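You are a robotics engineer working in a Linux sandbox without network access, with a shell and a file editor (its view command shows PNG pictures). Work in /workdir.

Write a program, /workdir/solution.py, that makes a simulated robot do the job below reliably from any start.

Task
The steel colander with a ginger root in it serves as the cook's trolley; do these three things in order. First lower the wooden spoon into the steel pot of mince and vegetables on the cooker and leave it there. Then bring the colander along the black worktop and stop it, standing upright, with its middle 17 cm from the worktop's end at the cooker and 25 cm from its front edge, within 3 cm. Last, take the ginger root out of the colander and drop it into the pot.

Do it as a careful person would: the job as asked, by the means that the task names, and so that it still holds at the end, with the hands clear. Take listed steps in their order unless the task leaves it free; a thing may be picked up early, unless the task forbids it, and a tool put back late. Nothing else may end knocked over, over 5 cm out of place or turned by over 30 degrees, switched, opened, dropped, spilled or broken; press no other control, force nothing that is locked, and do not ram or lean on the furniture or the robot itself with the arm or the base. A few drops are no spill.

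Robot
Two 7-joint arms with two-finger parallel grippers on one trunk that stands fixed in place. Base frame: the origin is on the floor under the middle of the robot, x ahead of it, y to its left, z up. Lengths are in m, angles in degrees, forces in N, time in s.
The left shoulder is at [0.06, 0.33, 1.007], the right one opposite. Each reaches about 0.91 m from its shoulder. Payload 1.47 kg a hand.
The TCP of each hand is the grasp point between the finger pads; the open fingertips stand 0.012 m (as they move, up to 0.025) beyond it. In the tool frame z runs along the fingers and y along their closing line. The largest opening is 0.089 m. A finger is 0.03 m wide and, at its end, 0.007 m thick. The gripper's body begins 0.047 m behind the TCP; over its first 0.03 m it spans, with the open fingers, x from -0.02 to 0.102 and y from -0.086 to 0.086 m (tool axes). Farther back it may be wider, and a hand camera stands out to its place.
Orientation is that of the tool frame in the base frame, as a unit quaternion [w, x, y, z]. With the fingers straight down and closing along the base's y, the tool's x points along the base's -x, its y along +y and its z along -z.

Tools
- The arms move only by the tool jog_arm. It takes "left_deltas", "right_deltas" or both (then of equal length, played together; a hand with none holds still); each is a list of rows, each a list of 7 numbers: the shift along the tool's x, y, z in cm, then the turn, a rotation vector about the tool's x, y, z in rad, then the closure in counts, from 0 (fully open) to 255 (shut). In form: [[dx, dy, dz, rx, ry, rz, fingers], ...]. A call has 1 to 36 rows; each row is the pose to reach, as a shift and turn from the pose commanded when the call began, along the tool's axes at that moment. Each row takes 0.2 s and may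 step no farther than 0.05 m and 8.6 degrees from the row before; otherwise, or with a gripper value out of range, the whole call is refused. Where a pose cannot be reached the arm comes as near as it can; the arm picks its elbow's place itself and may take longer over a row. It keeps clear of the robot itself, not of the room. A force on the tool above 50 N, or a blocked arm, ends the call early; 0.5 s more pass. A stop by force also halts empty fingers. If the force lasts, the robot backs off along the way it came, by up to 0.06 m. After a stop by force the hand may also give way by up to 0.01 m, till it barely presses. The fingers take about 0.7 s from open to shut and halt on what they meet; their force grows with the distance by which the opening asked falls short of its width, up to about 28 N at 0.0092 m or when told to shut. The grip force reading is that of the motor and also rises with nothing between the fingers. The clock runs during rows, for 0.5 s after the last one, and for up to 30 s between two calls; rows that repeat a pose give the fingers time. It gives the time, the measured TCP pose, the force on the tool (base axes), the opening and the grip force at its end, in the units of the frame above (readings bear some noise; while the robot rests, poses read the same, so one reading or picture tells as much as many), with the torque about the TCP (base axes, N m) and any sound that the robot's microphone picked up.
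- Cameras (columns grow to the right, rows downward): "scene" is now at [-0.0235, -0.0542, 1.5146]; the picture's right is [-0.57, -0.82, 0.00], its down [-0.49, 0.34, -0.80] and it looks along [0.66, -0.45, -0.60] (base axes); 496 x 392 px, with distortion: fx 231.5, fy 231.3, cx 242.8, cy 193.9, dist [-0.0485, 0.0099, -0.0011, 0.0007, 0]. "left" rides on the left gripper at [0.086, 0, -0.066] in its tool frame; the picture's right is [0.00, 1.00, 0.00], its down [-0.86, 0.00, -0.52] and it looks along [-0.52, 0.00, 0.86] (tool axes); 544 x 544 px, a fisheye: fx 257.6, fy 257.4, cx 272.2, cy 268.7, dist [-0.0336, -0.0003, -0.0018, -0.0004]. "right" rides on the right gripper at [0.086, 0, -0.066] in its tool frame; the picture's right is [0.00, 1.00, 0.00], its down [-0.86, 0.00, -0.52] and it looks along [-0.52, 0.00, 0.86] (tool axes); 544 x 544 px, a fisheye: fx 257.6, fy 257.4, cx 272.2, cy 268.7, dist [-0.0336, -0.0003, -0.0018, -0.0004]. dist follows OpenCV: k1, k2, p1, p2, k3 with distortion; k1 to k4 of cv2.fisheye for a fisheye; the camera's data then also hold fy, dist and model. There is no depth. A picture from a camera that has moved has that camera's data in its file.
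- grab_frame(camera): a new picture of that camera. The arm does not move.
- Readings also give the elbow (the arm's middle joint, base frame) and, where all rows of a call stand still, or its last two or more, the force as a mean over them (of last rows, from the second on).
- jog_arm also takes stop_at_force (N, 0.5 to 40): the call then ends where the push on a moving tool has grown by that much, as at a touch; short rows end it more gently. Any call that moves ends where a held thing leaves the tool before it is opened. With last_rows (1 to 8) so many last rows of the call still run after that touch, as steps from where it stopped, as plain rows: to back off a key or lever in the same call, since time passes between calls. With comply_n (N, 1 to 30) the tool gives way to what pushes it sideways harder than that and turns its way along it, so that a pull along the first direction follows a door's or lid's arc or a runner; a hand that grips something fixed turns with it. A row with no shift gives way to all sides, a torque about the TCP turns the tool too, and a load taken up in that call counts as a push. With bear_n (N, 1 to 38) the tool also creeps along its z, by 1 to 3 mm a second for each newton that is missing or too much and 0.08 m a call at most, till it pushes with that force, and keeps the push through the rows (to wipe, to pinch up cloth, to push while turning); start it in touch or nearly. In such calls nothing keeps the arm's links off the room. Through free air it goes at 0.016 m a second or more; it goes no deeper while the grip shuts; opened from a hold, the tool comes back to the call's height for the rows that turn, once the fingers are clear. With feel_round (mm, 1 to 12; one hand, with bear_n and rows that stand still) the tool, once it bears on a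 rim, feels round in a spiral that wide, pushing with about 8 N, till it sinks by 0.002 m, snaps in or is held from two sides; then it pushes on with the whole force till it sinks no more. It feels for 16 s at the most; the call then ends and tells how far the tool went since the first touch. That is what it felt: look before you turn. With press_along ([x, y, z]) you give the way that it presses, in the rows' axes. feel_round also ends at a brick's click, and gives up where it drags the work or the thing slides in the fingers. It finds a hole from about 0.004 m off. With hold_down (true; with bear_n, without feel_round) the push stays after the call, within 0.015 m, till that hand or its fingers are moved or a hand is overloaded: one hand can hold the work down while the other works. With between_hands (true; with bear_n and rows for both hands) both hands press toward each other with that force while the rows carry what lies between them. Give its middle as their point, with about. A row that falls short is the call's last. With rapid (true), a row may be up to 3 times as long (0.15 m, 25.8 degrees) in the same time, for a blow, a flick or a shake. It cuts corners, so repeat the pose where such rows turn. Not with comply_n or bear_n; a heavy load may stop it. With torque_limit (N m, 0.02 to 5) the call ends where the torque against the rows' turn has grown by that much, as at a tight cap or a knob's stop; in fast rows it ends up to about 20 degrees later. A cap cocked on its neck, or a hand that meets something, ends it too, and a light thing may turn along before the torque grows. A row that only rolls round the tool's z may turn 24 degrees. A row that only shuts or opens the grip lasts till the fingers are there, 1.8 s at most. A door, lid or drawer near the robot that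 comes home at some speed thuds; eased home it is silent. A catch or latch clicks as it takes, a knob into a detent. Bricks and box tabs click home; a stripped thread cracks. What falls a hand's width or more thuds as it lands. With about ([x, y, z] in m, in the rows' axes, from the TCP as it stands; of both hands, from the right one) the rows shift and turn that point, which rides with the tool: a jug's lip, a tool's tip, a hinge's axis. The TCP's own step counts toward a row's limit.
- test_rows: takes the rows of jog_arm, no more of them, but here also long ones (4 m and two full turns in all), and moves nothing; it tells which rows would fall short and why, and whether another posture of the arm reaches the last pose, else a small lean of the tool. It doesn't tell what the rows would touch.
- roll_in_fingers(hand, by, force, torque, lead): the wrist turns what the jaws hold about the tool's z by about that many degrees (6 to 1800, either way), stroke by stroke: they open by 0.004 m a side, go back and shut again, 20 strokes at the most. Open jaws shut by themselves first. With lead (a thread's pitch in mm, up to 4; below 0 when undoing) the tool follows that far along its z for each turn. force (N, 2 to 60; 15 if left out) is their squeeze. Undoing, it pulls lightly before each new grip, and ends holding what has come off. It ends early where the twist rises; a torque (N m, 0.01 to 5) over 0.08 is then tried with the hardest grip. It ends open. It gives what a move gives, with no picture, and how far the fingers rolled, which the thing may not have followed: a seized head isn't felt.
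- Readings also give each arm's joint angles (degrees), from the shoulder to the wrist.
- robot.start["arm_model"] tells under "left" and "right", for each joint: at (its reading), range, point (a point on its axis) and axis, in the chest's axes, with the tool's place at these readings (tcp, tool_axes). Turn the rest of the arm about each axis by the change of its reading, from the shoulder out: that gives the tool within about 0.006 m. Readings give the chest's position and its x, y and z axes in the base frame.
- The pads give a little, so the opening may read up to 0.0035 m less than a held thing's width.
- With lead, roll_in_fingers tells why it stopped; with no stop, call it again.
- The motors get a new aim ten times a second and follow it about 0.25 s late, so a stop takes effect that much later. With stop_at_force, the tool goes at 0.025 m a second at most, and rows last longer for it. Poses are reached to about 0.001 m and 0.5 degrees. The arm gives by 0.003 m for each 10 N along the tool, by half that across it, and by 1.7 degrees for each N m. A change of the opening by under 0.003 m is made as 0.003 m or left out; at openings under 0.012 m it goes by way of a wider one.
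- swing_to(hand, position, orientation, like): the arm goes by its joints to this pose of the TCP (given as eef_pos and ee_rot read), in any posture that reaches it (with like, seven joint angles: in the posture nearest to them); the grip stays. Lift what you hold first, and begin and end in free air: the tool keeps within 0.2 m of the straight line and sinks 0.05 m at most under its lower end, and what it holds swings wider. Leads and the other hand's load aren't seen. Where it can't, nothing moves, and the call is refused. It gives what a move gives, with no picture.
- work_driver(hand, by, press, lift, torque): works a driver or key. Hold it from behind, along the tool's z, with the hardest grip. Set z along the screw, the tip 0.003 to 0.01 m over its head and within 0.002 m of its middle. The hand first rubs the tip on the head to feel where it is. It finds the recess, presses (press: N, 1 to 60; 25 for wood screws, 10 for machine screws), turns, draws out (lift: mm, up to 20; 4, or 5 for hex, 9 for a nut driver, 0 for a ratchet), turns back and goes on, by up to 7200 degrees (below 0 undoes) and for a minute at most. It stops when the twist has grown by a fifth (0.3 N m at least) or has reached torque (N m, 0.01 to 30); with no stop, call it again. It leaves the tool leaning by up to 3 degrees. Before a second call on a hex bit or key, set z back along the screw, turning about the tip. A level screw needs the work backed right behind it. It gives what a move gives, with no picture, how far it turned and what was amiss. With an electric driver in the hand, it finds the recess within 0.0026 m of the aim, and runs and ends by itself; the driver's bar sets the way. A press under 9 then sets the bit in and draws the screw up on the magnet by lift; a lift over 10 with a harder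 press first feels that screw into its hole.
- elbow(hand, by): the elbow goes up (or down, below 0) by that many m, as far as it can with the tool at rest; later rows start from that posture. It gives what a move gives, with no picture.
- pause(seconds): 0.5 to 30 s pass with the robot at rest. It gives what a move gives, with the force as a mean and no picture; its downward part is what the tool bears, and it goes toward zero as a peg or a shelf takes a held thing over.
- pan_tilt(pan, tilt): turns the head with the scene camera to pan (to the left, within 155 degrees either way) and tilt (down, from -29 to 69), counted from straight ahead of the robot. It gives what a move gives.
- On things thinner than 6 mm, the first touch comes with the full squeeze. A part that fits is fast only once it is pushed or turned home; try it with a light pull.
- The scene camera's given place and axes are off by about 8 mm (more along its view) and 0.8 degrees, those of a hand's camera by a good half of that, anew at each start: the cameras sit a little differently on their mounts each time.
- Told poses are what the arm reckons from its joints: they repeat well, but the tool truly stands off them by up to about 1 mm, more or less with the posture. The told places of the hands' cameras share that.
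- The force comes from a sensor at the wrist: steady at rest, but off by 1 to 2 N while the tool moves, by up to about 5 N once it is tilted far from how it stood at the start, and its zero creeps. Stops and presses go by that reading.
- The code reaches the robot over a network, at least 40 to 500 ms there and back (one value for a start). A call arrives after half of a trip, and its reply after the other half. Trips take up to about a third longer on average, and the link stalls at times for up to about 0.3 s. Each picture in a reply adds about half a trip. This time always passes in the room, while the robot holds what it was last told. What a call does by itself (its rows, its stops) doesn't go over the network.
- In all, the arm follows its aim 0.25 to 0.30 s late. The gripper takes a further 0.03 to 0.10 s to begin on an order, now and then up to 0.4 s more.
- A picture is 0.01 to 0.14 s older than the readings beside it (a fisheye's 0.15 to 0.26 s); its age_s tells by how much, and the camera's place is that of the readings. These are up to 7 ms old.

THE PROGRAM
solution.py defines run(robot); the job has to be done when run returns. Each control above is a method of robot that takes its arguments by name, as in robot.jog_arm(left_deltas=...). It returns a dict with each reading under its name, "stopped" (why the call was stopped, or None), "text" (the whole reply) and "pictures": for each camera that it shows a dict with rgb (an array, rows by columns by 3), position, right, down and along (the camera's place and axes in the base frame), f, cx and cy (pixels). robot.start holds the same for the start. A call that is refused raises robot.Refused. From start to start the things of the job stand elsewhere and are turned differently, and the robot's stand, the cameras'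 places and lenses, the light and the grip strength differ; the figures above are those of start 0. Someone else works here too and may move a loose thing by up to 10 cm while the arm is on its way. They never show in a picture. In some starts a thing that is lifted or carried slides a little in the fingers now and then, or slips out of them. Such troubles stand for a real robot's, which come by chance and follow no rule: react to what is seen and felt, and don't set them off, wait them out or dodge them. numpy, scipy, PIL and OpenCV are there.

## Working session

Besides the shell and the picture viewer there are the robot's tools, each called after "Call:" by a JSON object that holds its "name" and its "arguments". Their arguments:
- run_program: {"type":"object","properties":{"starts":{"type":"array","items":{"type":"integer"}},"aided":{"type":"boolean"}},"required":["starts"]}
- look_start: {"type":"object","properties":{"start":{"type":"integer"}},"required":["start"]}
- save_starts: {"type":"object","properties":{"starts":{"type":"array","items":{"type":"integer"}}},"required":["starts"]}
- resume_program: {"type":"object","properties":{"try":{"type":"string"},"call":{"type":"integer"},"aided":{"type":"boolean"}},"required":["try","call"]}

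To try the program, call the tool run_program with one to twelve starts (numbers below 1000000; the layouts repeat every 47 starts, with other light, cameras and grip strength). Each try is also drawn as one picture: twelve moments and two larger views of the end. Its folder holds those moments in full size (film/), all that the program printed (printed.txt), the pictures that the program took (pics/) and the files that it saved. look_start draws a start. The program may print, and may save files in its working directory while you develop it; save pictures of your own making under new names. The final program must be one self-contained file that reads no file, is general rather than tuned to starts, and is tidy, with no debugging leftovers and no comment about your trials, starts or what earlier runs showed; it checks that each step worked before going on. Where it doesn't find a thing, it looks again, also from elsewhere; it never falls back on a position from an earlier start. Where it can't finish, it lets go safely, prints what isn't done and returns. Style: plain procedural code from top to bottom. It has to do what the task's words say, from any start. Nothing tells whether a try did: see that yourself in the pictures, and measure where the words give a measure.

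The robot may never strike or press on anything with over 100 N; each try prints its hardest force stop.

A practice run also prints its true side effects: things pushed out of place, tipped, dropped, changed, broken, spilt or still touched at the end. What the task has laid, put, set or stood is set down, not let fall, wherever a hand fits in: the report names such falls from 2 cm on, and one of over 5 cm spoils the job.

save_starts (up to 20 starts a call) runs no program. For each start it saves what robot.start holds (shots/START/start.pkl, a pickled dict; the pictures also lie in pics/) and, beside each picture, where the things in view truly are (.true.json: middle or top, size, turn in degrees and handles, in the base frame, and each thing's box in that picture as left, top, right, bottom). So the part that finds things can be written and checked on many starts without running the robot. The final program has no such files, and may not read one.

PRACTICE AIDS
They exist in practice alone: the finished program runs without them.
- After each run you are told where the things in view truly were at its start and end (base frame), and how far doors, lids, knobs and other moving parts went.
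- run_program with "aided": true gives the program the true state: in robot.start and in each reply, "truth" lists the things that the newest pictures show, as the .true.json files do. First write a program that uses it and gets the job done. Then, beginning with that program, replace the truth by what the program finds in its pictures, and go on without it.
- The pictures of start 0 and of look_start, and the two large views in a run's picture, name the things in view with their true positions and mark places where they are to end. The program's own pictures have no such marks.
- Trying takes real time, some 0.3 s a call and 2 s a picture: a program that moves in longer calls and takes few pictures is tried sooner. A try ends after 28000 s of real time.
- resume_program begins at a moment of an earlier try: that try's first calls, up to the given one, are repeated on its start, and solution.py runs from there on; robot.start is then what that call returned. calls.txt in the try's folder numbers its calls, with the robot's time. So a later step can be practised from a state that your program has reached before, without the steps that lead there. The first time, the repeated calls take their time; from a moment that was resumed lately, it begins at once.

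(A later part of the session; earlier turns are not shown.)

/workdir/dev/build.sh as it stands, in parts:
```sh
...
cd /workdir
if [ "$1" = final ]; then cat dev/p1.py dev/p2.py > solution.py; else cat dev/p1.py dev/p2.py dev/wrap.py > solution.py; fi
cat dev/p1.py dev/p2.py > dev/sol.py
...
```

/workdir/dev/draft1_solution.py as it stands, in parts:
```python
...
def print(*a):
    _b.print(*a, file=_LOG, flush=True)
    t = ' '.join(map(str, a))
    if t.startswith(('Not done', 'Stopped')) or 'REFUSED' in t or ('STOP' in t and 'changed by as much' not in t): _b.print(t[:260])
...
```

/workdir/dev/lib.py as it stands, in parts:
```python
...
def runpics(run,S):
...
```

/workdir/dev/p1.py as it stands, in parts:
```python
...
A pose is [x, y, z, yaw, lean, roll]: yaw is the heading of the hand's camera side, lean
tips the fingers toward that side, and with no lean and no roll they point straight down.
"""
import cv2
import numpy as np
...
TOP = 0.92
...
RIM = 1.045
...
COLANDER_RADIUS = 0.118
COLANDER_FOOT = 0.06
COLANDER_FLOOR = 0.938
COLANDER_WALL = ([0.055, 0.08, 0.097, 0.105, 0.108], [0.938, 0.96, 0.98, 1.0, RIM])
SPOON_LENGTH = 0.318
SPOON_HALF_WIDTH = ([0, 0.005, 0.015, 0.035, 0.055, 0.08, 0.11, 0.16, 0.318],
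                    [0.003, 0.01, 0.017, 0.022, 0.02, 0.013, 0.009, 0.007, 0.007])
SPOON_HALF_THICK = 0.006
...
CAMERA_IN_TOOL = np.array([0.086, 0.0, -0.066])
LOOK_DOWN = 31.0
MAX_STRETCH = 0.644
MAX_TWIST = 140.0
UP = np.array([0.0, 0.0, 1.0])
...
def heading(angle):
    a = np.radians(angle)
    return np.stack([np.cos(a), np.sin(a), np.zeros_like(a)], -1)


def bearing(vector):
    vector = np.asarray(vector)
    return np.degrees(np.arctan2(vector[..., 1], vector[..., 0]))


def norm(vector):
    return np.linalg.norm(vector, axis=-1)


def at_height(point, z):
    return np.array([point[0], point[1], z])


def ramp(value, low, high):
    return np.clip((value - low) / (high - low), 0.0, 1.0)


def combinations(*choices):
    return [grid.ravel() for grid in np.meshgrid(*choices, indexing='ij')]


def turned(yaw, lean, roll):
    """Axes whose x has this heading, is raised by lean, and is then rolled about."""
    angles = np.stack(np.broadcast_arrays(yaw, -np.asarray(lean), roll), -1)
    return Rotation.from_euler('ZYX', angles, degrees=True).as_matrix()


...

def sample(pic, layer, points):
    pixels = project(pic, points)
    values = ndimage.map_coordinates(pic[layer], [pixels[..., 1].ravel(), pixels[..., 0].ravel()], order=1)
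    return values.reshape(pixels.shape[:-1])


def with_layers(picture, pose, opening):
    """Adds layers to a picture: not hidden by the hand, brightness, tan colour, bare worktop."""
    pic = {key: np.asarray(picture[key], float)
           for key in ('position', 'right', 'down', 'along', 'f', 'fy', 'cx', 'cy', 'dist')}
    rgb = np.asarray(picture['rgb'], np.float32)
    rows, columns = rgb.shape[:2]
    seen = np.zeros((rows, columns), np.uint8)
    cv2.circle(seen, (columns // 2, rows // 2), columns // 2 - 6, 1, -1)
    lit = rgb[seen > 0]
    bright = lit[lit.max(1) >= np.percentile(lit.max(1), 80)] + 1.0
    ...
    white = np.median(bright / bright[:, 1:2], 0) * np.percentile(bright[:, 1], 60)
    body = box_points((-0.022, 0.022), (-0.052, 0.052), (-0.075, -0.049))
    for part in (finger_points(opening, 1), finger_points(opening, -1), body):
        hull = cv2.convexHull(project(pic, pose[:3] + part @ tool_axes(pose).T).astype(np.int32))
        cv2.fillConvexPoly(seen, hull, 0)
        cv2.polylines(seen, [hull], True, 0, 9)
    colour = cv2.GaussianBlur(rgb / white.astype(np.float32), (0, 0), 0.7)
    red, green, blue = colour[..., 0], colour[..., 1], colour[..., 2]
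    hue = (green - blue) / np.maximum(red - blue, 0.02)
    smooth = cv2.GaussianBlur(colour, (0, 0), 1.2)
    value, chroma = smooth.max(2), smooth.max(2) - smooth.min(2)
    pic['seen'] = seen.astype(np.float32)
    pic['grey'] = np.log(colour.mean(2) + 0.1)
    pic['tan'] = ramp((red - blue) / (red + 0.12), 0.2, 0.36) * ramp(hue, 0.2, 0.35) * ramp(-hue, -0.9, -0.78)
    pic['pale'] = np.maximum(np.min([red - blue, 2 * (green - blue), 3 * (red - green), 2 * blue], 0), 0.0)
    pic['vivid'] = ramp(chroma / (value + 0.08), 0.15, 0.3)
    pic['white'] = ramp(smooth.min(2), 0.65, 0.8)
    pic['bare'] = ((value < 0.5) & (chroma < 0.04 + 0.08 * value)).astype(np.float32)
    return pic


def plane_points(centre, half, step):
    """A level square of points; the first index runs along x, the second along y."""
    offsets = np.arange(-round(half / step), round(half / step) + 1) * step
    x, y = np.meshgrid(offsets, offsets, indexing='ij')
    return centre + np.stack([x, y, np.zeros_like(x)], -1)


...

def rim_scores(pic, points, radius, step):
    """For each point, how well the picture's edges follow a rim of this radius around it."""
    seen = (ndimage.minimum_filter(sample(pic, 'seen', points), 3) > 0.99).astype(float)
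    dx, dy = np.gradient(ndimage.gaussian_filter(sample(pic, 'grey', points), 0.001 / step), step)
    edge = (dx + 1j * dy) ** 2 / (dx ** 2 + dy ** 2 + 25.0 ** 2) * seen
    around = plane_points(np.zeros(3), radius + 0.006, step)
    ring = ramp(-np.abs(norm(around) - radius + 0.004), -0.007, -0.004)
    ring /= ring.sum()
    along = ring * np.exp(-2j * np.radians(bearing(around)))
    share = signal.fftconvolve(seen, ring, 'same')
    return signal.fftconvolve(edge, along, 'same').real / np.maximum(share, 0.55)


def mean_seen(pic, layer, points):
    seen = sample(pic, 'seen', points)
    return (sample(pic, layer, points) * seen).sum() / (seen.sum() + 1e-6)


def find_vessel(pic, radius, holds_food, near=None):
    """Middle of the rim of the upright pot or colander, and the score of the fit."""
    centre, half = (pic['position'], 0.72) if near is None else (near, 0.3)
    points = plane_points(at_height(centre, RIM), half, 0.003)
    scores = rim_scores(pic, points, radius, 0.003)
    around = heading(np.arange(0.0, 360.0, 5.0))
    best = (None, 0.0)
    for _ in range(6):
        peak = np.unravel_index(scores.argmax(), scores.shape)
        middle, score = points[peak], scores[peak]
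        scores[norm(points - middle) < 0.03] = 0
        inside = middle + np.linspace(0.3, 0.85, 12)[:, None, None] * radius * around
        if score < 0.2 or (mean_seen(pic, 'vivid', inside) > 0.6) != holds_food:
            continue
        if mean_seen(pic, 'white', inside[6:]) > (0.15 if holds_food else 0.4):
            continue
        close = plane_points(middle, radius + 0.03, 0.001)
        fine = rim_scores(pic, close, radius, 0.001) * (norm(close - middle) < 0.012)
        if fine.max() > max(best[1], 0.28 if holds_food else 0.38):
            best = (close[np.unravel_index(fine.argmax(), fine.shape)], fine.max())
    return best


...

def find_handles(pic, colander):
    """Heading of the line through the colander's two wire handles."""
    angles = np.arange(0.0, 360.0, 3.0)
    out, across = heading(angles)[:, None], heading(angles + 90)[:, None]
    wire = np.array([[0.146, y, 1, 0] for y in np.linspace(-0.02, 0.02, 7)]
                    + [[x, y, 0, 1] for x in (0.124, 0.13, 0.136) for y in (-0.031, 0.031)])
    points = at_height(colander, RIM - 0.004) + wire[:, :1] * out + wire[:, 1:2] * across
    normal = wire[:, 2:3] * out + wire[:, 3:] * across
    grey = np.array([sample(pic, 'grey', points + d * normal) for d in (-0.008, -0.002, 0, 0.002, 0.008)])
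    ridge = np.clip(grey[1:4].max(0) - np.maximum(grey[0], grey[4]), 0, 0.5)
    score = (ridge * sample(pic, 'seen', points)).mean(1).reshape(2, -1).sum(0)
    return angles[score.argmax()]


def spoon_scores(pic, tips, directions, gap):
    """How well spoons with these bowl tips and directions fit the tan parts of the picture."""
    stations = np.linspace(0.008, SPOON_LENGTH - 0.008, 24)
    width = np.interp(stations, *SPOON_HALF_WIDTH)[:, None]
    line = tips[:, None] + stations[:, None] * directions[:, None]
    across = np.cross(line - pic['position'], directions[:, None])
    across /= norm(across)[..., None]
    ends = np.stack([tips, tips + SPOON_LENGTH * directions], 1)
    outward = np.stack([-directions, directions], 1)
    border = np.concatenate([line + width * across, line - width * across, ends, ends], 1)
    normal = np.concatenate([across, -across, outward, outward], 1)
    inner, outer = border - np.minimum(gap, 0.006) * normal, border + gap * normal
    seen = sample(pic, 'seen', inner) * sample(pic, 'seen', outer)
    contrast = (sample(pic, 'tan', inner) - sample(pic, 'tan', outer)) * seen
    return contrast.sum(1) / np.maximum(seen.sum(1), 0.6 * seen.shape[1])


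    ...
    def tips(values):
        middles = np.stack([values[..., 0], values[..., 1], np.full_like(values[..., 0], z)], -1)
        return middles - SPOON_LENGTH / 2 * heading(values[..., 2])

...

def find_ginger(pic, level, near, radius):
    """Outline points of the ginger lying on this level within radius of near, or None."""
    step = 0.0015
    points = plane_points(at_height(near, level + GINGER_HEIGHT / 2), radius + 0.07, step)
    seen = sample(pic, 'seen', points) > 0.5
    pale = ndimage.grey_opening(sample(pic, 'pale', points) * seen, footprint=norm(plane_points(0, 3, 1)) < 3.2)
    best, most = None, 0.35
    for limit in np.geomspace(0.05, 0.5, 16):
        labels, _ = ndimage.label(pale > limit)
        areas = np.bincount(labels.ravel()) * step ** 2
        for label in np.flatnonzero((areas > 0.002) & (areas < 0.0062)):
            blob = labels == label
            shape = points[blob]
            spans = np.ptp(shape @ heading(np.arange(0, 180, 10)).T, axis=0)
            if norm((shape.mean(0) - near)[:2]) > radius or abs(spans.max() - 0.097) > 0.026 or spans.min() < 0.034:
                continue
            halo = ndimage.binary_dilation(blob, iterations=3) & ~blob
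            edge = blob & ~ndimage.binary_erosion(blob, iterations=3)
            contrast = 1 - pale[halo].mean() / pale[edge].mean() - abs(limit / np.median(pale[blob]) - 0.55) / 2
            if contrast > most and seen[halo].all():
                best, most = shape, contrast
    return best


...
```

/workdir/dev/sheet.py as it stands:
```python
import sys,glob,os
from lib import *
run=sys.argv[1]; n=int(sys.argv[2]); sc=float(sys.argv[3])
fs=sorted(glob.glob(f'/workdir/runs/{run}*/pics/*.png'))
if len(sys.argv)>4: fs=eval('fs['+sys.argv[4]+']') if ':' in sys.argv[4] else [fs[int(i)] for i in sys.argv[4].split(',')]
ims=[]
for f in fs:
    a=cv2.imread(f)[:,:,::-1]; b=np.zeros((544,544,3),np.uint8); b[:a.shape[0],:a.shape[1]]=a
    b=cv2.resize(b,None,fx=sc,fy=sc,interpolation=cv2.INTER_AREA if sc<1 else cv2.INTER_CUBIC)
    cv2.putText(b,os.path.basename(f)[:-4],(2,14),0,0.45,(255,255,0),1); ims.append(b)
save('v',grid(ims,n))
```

```bash
cd /workdir; sed -i "/np.array(\[.42,-.68,1.0,-75,6,0\])/d" solution.py; tail -6 solution.py
```

```text
    for p,t in ((-45,0),(-10,0),(-40,38)):
        job['reading']=robot.pan_tilt(pan=p,tilt=t); robot.grab_frame(camera='scene')
    move(job,'right',np.array([.42,-.68,1.14,-75,6,0]))
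    for by in (-0.12,0.4):
        job['reading']=robot.elbow(hand='right',by=by); show(by); robot.grab_frame(camera='scene')
    rise(job,'right',1.2)
```

Call:
{"name": "run_program", "arguments": {"starts": [0], "aided": true}}

```text
start 0: the program ran to its end; ended at 39 s after 20 calls; force stops 0; side effects: none; picture: runs/013_start0/film.png
truly, at the start (base frame, m): wooden spoon middle [0.355, -0.393, 0.926], turned 174.0 degrees; steel pot middle [0.704, -0.163, 0.991], turned -150.0 degrees; colander middle [0.33, -0.68, 0.982], turned -90.0 degrees; ginger root middle [0.42, -0.68, 0.934], turned -90.0 degrees; small burner cap middle [0.442, 0.117, 0.919], turned -90.0 degrees; medium burner cap middle [0.442, -0.169, 0.919], turned -90.0 degrees; oven temperature knob middle [0.273, 0.018, 0.828], turned to 0.0 degrees (shut 0.0, open 270.0); pan support middle [0.564, 0.116, 0.918], turned -90.0 degrees; pan support middle [0.565, -0.172, 0.918], turned -90.0 degrees; back left burner knob middle [0.273, 0.14, 0.828], turned to 0.0 degrees (shut 0.0, open 170.0); back right burner knob middle [0.273, -0.195, 0.828], turned to 0.0 degrees (shut 0.0, open 170.0)
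truly, at the end (base frame, m): wooden spoon middle [0.355, -0.393, 0.926], turned 174.0 degrees; steel pot middle [0.704, -0.163, 0.991], turned -150.0 degrees; colander middle [0.33, -0.68, 0.982], turned -90.0 degrees; ginger root middle [0.42, -0.68, 0.934], turned -90.0 degrees; jar lid middle [0.505, -0.725, 1.02], turned -130.0 degrees; garlic paste jar middle [0.505, -0.725, 0.971], turned -130.0 degrees; sunflower oil bottle middle [0.505, -0.88, 1.056], turned -120.0 degrees; teaspoon middle [0.525, -0.8, 0.927], turned -10.0 degrees; top drawer middle [0.427, -0.62, 0.789], slid to 0.0 (shut 0.0, open 0.475); cream tea towel middle [0.748, -0.749, 0.943], its own corners [[0.632, -0.787, 0.933], [0.708, -0.876, 0.925], [0.897, -0.775, 0.972], [0.776, -0.56, 0.925]], 26% lying open; onion bowl middle [0.535, -1.005, 0.957], turned -90.0 degrees
truly, parts that move: oven temperature knob turns from 0 (shut) to 270 (open) degrees: 0 at the start, 0 to 0 on the way, 0 at the end; back left burner knob turns from 0 (shut) to 170 (open) degrees: 0 at the start, 0 to 0 on the way, 0 at the end; back right burner knob turns from 0 (shut) to 170 (open) degrees: 0 at the start, 0 to 0 on the way, 0 at the end; front left burner knob turns from 0 (shut) to 170 (open) degrees: 0 at the start, 0 to 0 on the way, 0 at the end; top drawer slides from 0 (shut) to 475 (open) mm: 0 at the start, 0 to 0 on the way, 0 at the end
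park t15.4 [0.35, -0.37, 1.3, -0.129, 31.103, 0.036] [4, -46, -6, 109, -4, 86, -2] [-0.11, -0.35, 1.25] None
0.3 t16.6 [0.35, -0.37, 1.3, 0.0, 31.103, 0.0] [4, -46, -6, 109, -3, 86, -2] [-0.11, -0.35, 1.25] None
-0.15 t19.1 [0.35, -0.369, 1.3, 0.0, 31.103, 0.0] [113, -69, -11, 100, -68, 137, 54] [0.17, -0.56, 1.16] None
0.4 t21.7 [0.35, -0.37, 1.3, -0.422, 30.962, 0.236] [8, -46, -8, 109, -6, 86, 0] [-0.11, -0.36, 1.25] None
0.4 t22.8 [0.349, -0.37, 1.3, -0.423, 31.103, 0.237] [8, -46, -8, 109, -6, 86, 0] [-0.11, -0.36, 1.25] None
['t: 22.8', 'head pan, tilt: [-34.6, 36.9]']
-0.12 t35.4 [0.42, -0.68, 1.142, -75.122, 5.981, 0.118] [16, 59, -119, 82, 60, 113, -7] [0.3, -0.31, 1.18] None
0.4 t37.5 [0.421, -0.679, 1.141, -75.118, 6.051, 0.027] [33, 12, -85, 87, 10, 86, 24] [0.14, -0.34, 1.29] None
```

```bash
cd /workdir/dev; r=$(ls ../runs | tail -1); echo $r; python sheet.py $r 3 1 3:
```

```text
013_start0
```

View /workdir/dev/v.png

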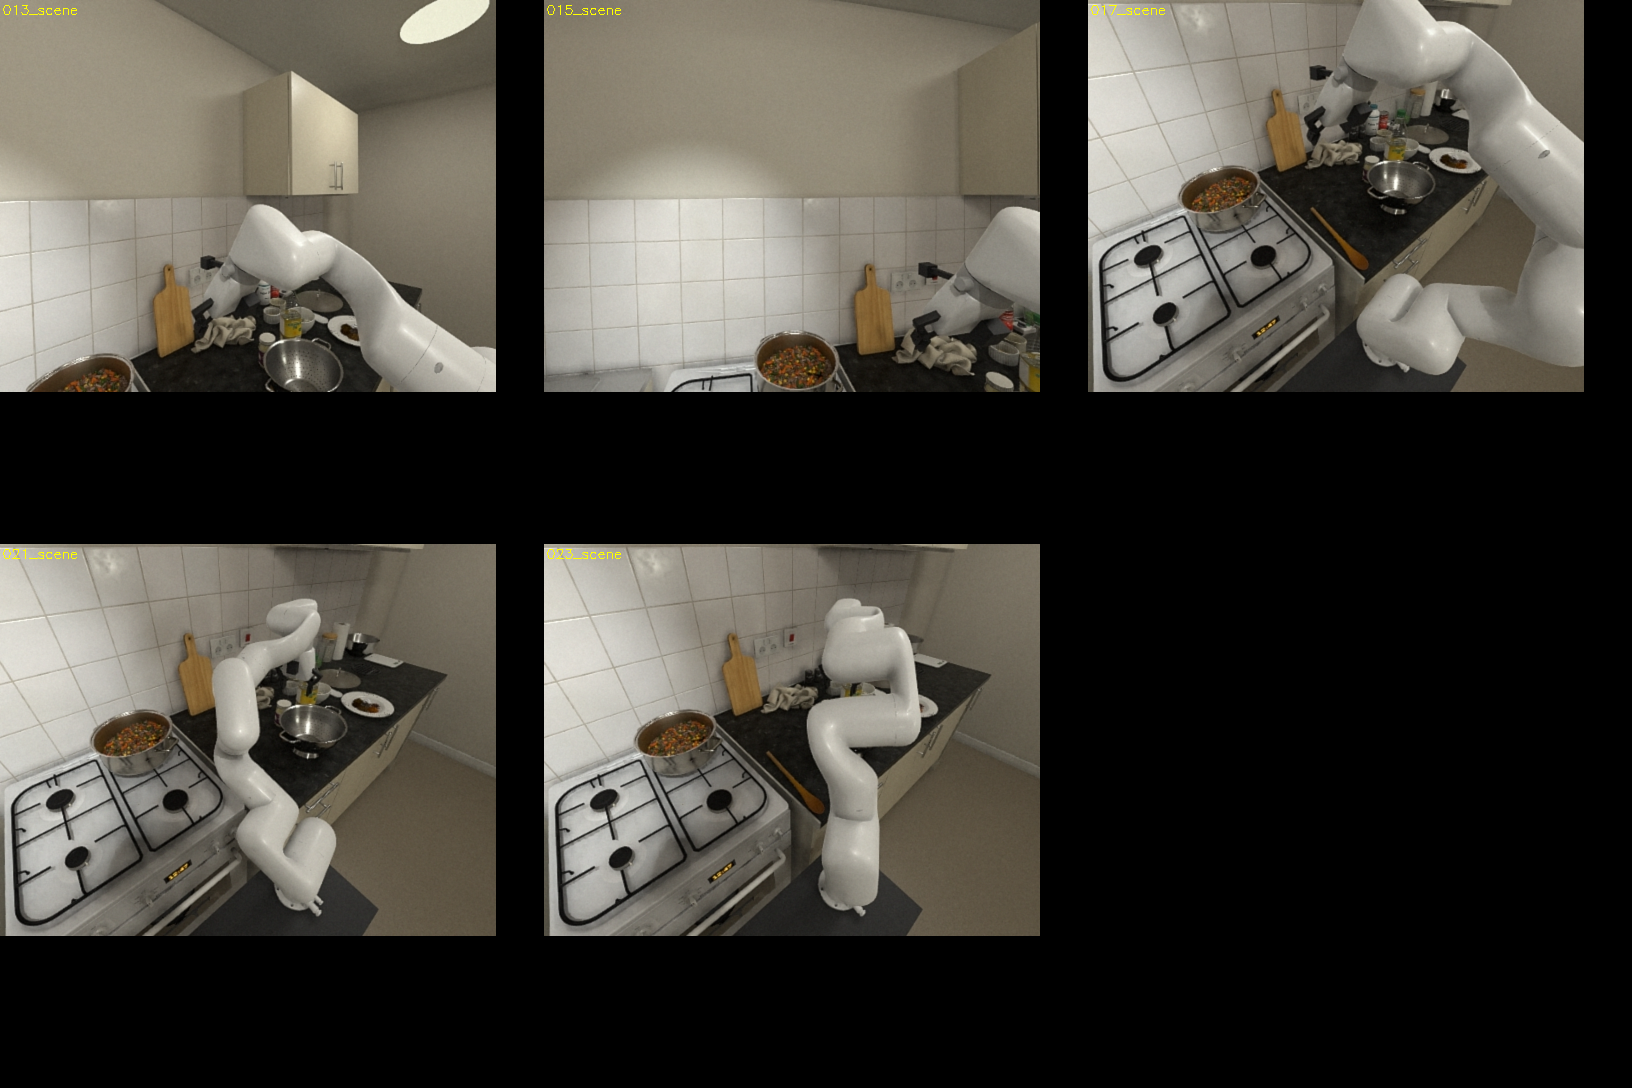

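```bash
cd /workdir; python - <<'E'
s=open('dev/p1.py').read()
def rep(a,b):
    global s
    assert s.count(a)==1,(a,s.count(a))
    s=s.replace(a,b)
def between(a,b,new):
    global s
    i=s.index(a); j=s.index(b,i); s=s[:i]+new+s[j:]
rep('''tips the fingers toward that side, and with no lean and no roll they point straight down.
''','''tips the fingers toward that side, and with no lean and no roll they point straight down.
A spoon is [x, y, z, heading, slope]: the tip of its bowl and the way from there to the handle.
''')
between('FOOD = ','COLANDER_FOOT','''POT_FLOOR = 0.955
FOOD = 0.975
RADIUS = {'pot': 0.139, 'colander': 0.118}
''')
rep('COLANDER_FLOOR = 0.938','COLANDER_FLOOR = 0.94')
rep('LOOK_DOWN = 31.0\n','LOOK_DOWN = 31.0\nLOOK_HEIGHT = RIM + 0.3\n')
rep('''def at_height(point, z):''','''def apart(a, b):
    """Level distance between two places."""
    return norm(a[..., :2] - b[..., :2])


def at_height(point, z):''')
rep('''def sample(pic''','''def along_ray(pic, points, z):
    """Where the camera's rays through these points come to the height z."""
    rays = points - pic['position']
    return pic['position'] + rays * (z - pic['position'][2]) / np.minimum(rays[..., 2:], -0.01)


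def sample(pic''')
rep('''"""Adds layers to a picture: not hidden by the hand, brightness, tan colour, bare worktop."""''',
    '''"""The camera's data and layers: not hidden by the hand, brightness, and kinds of colour."""''')
rep("    hue = (green - blue) / np.maximum(red - blue, 0.02)\n","")
between("    pic['tan'] =","    pic['pale']","""    pic['wood'] = np.maximum(np.min([red - blue, 3 * (green - blue), 5 * (red - green)], 0), 0.0)
""")
between('def rim_scores','def mean_seen','''def rim_scores(pic, points, radius, step, least_seen):
    """For each point, how well the picture's edges follow a rim of this radius around it."""
    seen = (ndimage.minimum_filter(sample(pic, 'seen', points), 3) > 0.99).astype(float)
    dx, dy = np.gradient(ndimage.gaussian_filter(sample(pic, 'grey', points), 0.001 / step), step)
    edge = (dx + 1j * dy) ** 2 / (dx ** 2 + dy ** 2 + 25.0 ** 2) * seen
    around = plane_points(np.zeros(3), radius + 0.006, step)
    ring = ramp(-np.abs(norm(around) - radius + 0.004), -0.007, -0.004)
    ring /= ring.sum()
    along = ring * np.exp(-2j * np.radians(bearing(around)))
    share = signal.fftconvolve(seen, ring, 'same')
    return signal.fftconvolve(edge, along, 'same').real / np.maximum(share, least_seen)


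''')
between('def find_vessel','def find_handles','''def find_vessel(pic, vessel, near=None):
    """Middle of the rim of the upright pot or colander, and the score of the fit."""
    radius, holds_food = RADIUS[vessel], vessel == 'pot'
    centre, half, least_seen = (pic['position'], 0.6, 0.55) if near is None else (near, 0.13, 0.35)
    points = plane_points(at_height(centre, RIM), half + radius, 0.003)
    scores = rim_scores(pic, points, radius, 0.003, least_seen) * (apart(points, centre) < half)
    around = heading(np.arange(0.0, 360.0, 5.0))
    best = (None, 0.0)
    for _ in range(6):
        peak = np.unravel_index(scores.argmax(), scores.shape)
        middle, score = points[peak], scores[peak]
        scores[norm(points - middle) < 0.03] = 0
        inside = middle + np.linspace(0.3, 0.85, 12)[:, None, None] * radius * around
        if score < 0.2 or (mean_seen(pic, 'vivid', inside) > 0.6) != holds_food and near is None:
            continue
        if mean_seen(pic, 'white', inside[6:]) > (0.15 if holds_food else 0.4):
            continue
        close = plane_points(middle, radius + 0.03, 0.001)
        fine = rim_scores(pic, close, radius, 0.001, least_seen) * (norm(close - middle) < 0.012)
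        if fine.max() > max(best[1], 0.28):
            best = (close[np.unravel_index(fine.argmax(), fine.shape)], fine.max())
    return best


''')
between('def spoon_scores','def find_ginger','''def spoon_points(spoons, stations):
    """Points of spoons at these distances from their tips."""
    directions = turned(spoons[..., 3], spoons[..., 4], 0.0)[..., 0]
    return spoons[..., None, :3] + np.asarray(stations)[:, None] * directions[..., None, :]


def spoon_middle(spoon):
    return spoon_points(spoon, [SPOON_LENGTH / 2])[..., 0, :]


def spoons_around(values):
    """Spoons from rows of their middles, headings and slopes."""
    return np.concatenate([spoon_points(values, [-SPOON_LENGTH / 2])[..., 0, :], values[..., 3:]], -1)


def spoon_scores(pic, spoons, gap):
    """How well the outlines of these spoons part wood colour from the rest of the picture."""
    stations = np.linspace(0.008, SPOON_LENGTH - 0.008, 24)
    width = np.interp(stations, *SPOON_HALF_WIDTH)[:, None]
    line, ends = spoon_points(spoons, stations), spoon_points(spoons, [0.0, SPOON_LENGTH])
    outward = (ends - ends[:, ::-1]) / SPOON_LENGTH
    across = np.cross(line - pic['position'], outward[:, 1:])
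    across /= norm(across)[..., None]
    border = np.concatenate([line + width * across, line - width * across, ends, ends], 1)
    normal = np.concatenate([across, -across, outward, outward], 1)
    inner, outer = border - min(gap, 0.006) * normal, border + gap * normal
    seen = sample(pic, 'seen', inner) * sample(pic, 'seen', outer)
    inner, outer = sample(pic, 'wood', inner), sample(pic, 'wood', outer)
    contrast = (inner - outer) / (inner + outer + 0.08) * seen
    return contrast.sum(1) / np.maximum(seen.sum(1), 0.6 * seen.shape[1])


def refine_spoon(pics, spoon, free):
    """Coarse-to-fine fit of the first so many of: along, across, heading, height, slope."""
    steps = np.array([[*0.008 * heading(spoon[3]), 0, 0], [*0.004 * heading(spoon[3] + 90), 0, 0],
                      [0, 0, 0, 1.5, 0], [0, 0, 0.006, 0, 0], [0, 0, 0, 0, 2.5]])
    moves = np.stack(combinations(*[[0, -1, 1, -2, 2]] * free), -1) @ steps[:free]
    best = np.r_[spoon_middle(spoon), spoon[3:]]
    for scale in 0.6 ** np.arange(5):
        tries = best + moves * scale
        scores = np.mean([spoon_scores(pic, spoons_around(tries), 0.002 + 0.004 * scale) for pic in pics], 0)
        best = tries[scores.argmax()]
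    return spoons_around(best), scores.max()


def find_spoon(pic, level):
    """The spoon as it would lie flat on this level, and the score of the fit."""
    step = 0.004
    points = plane_points(at_height(pic['position'], level + SPOON_HALF_THICK), 0.52, step)
    wood = sample(pic, 'wood', points) * sample(pic, 'seen', points)
    wood = (wood / (wood + 0.25)).astype(np.float32)
    around = plane_points(np.zeros(3), SPOON_LENGTH / 2 + 0.02, step)
    rough = []
    for angle in np.arange(0.0, 360.0, 4.0):
        along, across = around @ heading(angle) + SPOON_LENGTH / 2, around @ heading(angle + 90)
        width = np.interp(along, *SPOON_HALF_WIDTH)
        outside = np.maximum(np.abs(across) - width, np.abs(along - SPOON_LENGTH / 2) - SPOON_LENGTH / 2)
        body, halo = (outside < 0) / np.sqrt(width), (outside > 0.004) & (outside < 0.016)
        kernels = [body / body.sum() - side / side.sum() for side in (halo & (across > 0), halo & (across < 0))]
        match = np.minimum(*[cv2.filter2D(wood, -1, kernel, borderType=cv2.BORDER_CONSTANT) for kernel in kernels])
        peak = np.unravel_index(match.argmax(), match.shape)
        rough.append((match[peak], *points[peak], angle, 0.0))
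    best = np.array(max(rough)[1:])
    fits = [refine_spoon([pic], spoons_around(best + [0, 0, 0, flip, 0]), 3) for flip in (0, 180)]
    return max(fits, key=lambda fit: fit[1])


def triangulate_spoon(pics, flat):
    """The spoon at its true height and slope, from its flat fit in the first of two pictures."""
    shift, z, tilt, flip = combinations(np.arange(-0.08, 0.081, 0.02), np.arange(TOP - 0.006, RIM + 0.03, 0.012),
                                        np.radians(np.arange(-30.0, 31.0, 6.0)), [1.0, -1.0])
    middle, level = spoon_middle(flat), heading(flat[3])
    upward = np.cross(np.cross(level, pics[0]['position'] - middle), level)
    way = flip[:, None] * (np.outer(np.cos(tilt), level) + np.outer(np.sin(tilt), upward / norm(upward)))
    middles = along_ray(pics[0], middle + np.outer(shift, level), z[:, None])
    spoons = spoons_around(np.column_stack([middles, bearing(way), np.degrees(np.arcsin(way[:, 2]))]))
    return refine_spoon(pics, spoons[sum(spoon_scores(pic, spoons, 0.006) for pic in pics).argmax()], 5)


''')
rep('''def find_ginger(pic, level, near, radius):
    """Outline points of the ginger lying on this level within radius of near, or None."""
''','''def find_ginger(pic, level, near, radius, share=1.0):
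    """Points that cover the ginger, or that share of it, on this level within radius of near; or None."""
''')
rep("(areas > 0.002) &","(areas > 0.002 * share) &")
rep('''            if norm((shape.mean(0) - near)[:2]) > radius or abs(spans.max() - 0.097) > 0.026 or spans.min() < 0.034:
''','''            fits = 0.07 * share < spans.max() < 0.125 and spans.min() > 0.034 * share
            if not fits or apart(shape.mean(0), near) > radius:
''')
open('dev/p1.py','w').write(s)
E
cd dev; cat > t7.py <<'E'
import sys,glob,os,time,collections
import p1 as S
from p1 import *
from lib import runpics
R=collections.defaultdict(list)
for r in sorted(sum([glob.glob('../runs/%s*'%a) for a in sys.argv[1:]],[])):
    r=os.path.basename(r); P=runpics(r,S); last={}
    for i,p in enumerate(P):
        last.update(p['truth']); who=p['meta']['who']; z=p['meta']['pose'][2]
        for v,n in (('pot','steel pot'),('colander','colander')):
            if n not in last: continue
            c=np.array(last[n]['centre']); d=apart(p['position'],c)
            if d>.5 or p['position'][2]<RIM+.03: continue
            m,sc=find_vessel(p,v,c+[.03,-.02,0])
            key=(v,who.split('<')[0] if 'look_at' not in who else 'look', who.split('<')[1][:9] if 'take_g' in who else '', 'near' if d<.2 else 'far')
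            R[key].append((sc,1000*apart(m,c) if m is not None else -1,r[-7:],i))
for k in sorted(R):
    a=np.array([x[:2] for x in R[k]]); good=(a[:,1]>=0)&(a[:,1]<20); bad=a[:,1]>=20
    print(k,'n',len(a),'good',good.sum(),('score %.2f/%.2f err %.0f/%.0f'%(a[good,0].min(),np.median(a[good,0]),np.median(a[good,1]),a[good,1].max()) if good.any() else ''),'BAD',[(round(float(x[0]),2),int(x[1]),x[2],x[3]) for x in sorted(R[k],reverse=True) if x[1]>=20][:3])
E
python t7.py 011 012
```

```text
('colander', 'drop_in_pot', '', 'far') n 5 good 0  BAD []
('colander', 'look', '', 'far') n 85 good 60 score 0.28/0.66 err 6/18 BAD [(0.31, 35, 'start13', 17)]
('colander', 'look', '', 'near') n 107 good 104 score 0.52/0.65 err 4/12 BAD [(0.64, 20, 'start19', 17)]
('colander', 'lower_spoon', '', 'far') n 53 good 19 score 0.37/0.53 err 9/15 BAD [(0.55, 21, 'start13', 7), (0.41, 37, 'start11', 8), (0.41, 42, '_start2', 7)]
('colander', 'set_in_colander', '', 'near') n 19 good 19 score 0.40/0.50 err 4/10 BAD []
('colander', 'slide_colander', '', 'near') n 41 good 41 score 0.51/0.61 err 4/11 BAD []
('colander', 'survey', '', 'far') n 22 good 22 score 0.63/0.77 err 7/14 BAD []
('colander', 'take_ginger', 'ginger_in', 'near') n 40 good 32 score 0.37/0.54 err 4/11 BAD [(0.36, 59, '_start5', 27), (0.3, 43, '_start4', 27)]
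('colander', 'take_ginger', 'load_cola', 'far') n 42 good 5 score 0.29/0.44 err 7/13 BAD []
('colander', 'take_spoon', '', 'far') n 25 good 1 score 0.32/0.32 err 11/11 BAD [(0.33, 45, 'start37', 5), (0.3, 39, '_start3', 5), (0.29, 41, '_start2', 9)]
('pot', 'drop_in_pot', '', 'near') n 15 good 15 score 0.33/0.70 err 9/17 BAD []
('pot', 'look', '', 'far') n 67 good 67 score 0.39/0.55 err 7/16 BAD []
('pot', 'look', '', 'near') n 55 good 54 score 0.41/0.57 err 5/15 BAD [(0.48, 23, 'start10', 12)]
('pot', 'lower_spoon', '', 'far') n 50 good 23 score 0.28/0.45 err 7/19 BAD [(0.34, 34, 'start16', 8), (0.32, 35, 'start14', 8)]
('pot', 'lower_spoon', '', 'near') n 51 good 44 score 0.45/0.57 err 7/17 BAD [(0.53, 21, '_start8', 11), (0.51, 20, 'start10', 10), (0.48, 21, '_start7', 10)]
('pot', 'set_in_colander', '', 'far') n 3 good 1 score 0.55/0.55 err 12/12 BAD []
('pot', 'slide_colander', '', 'far') n 18 good 4 score 0.38/0.42 err 15/17 BAD [(0.38, 43, 'start37', 24), (0.31, 24, '_start3', 26)]
('pot', 'survey', '', 'far') n 20 good 20 score 0.37/0.47 err 6/14 BAD []
('pot', 'take_ginger', 'ginger_in', 'far') n 23 good 2 score 0.34/0.38 err 19/19 BAD [(0.36, 141, '_start2', 38), (0.34, 145, '_start2', 35)]
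('pot', 'take_spoon', '', 'far') n 25 good 0  BAD []
```

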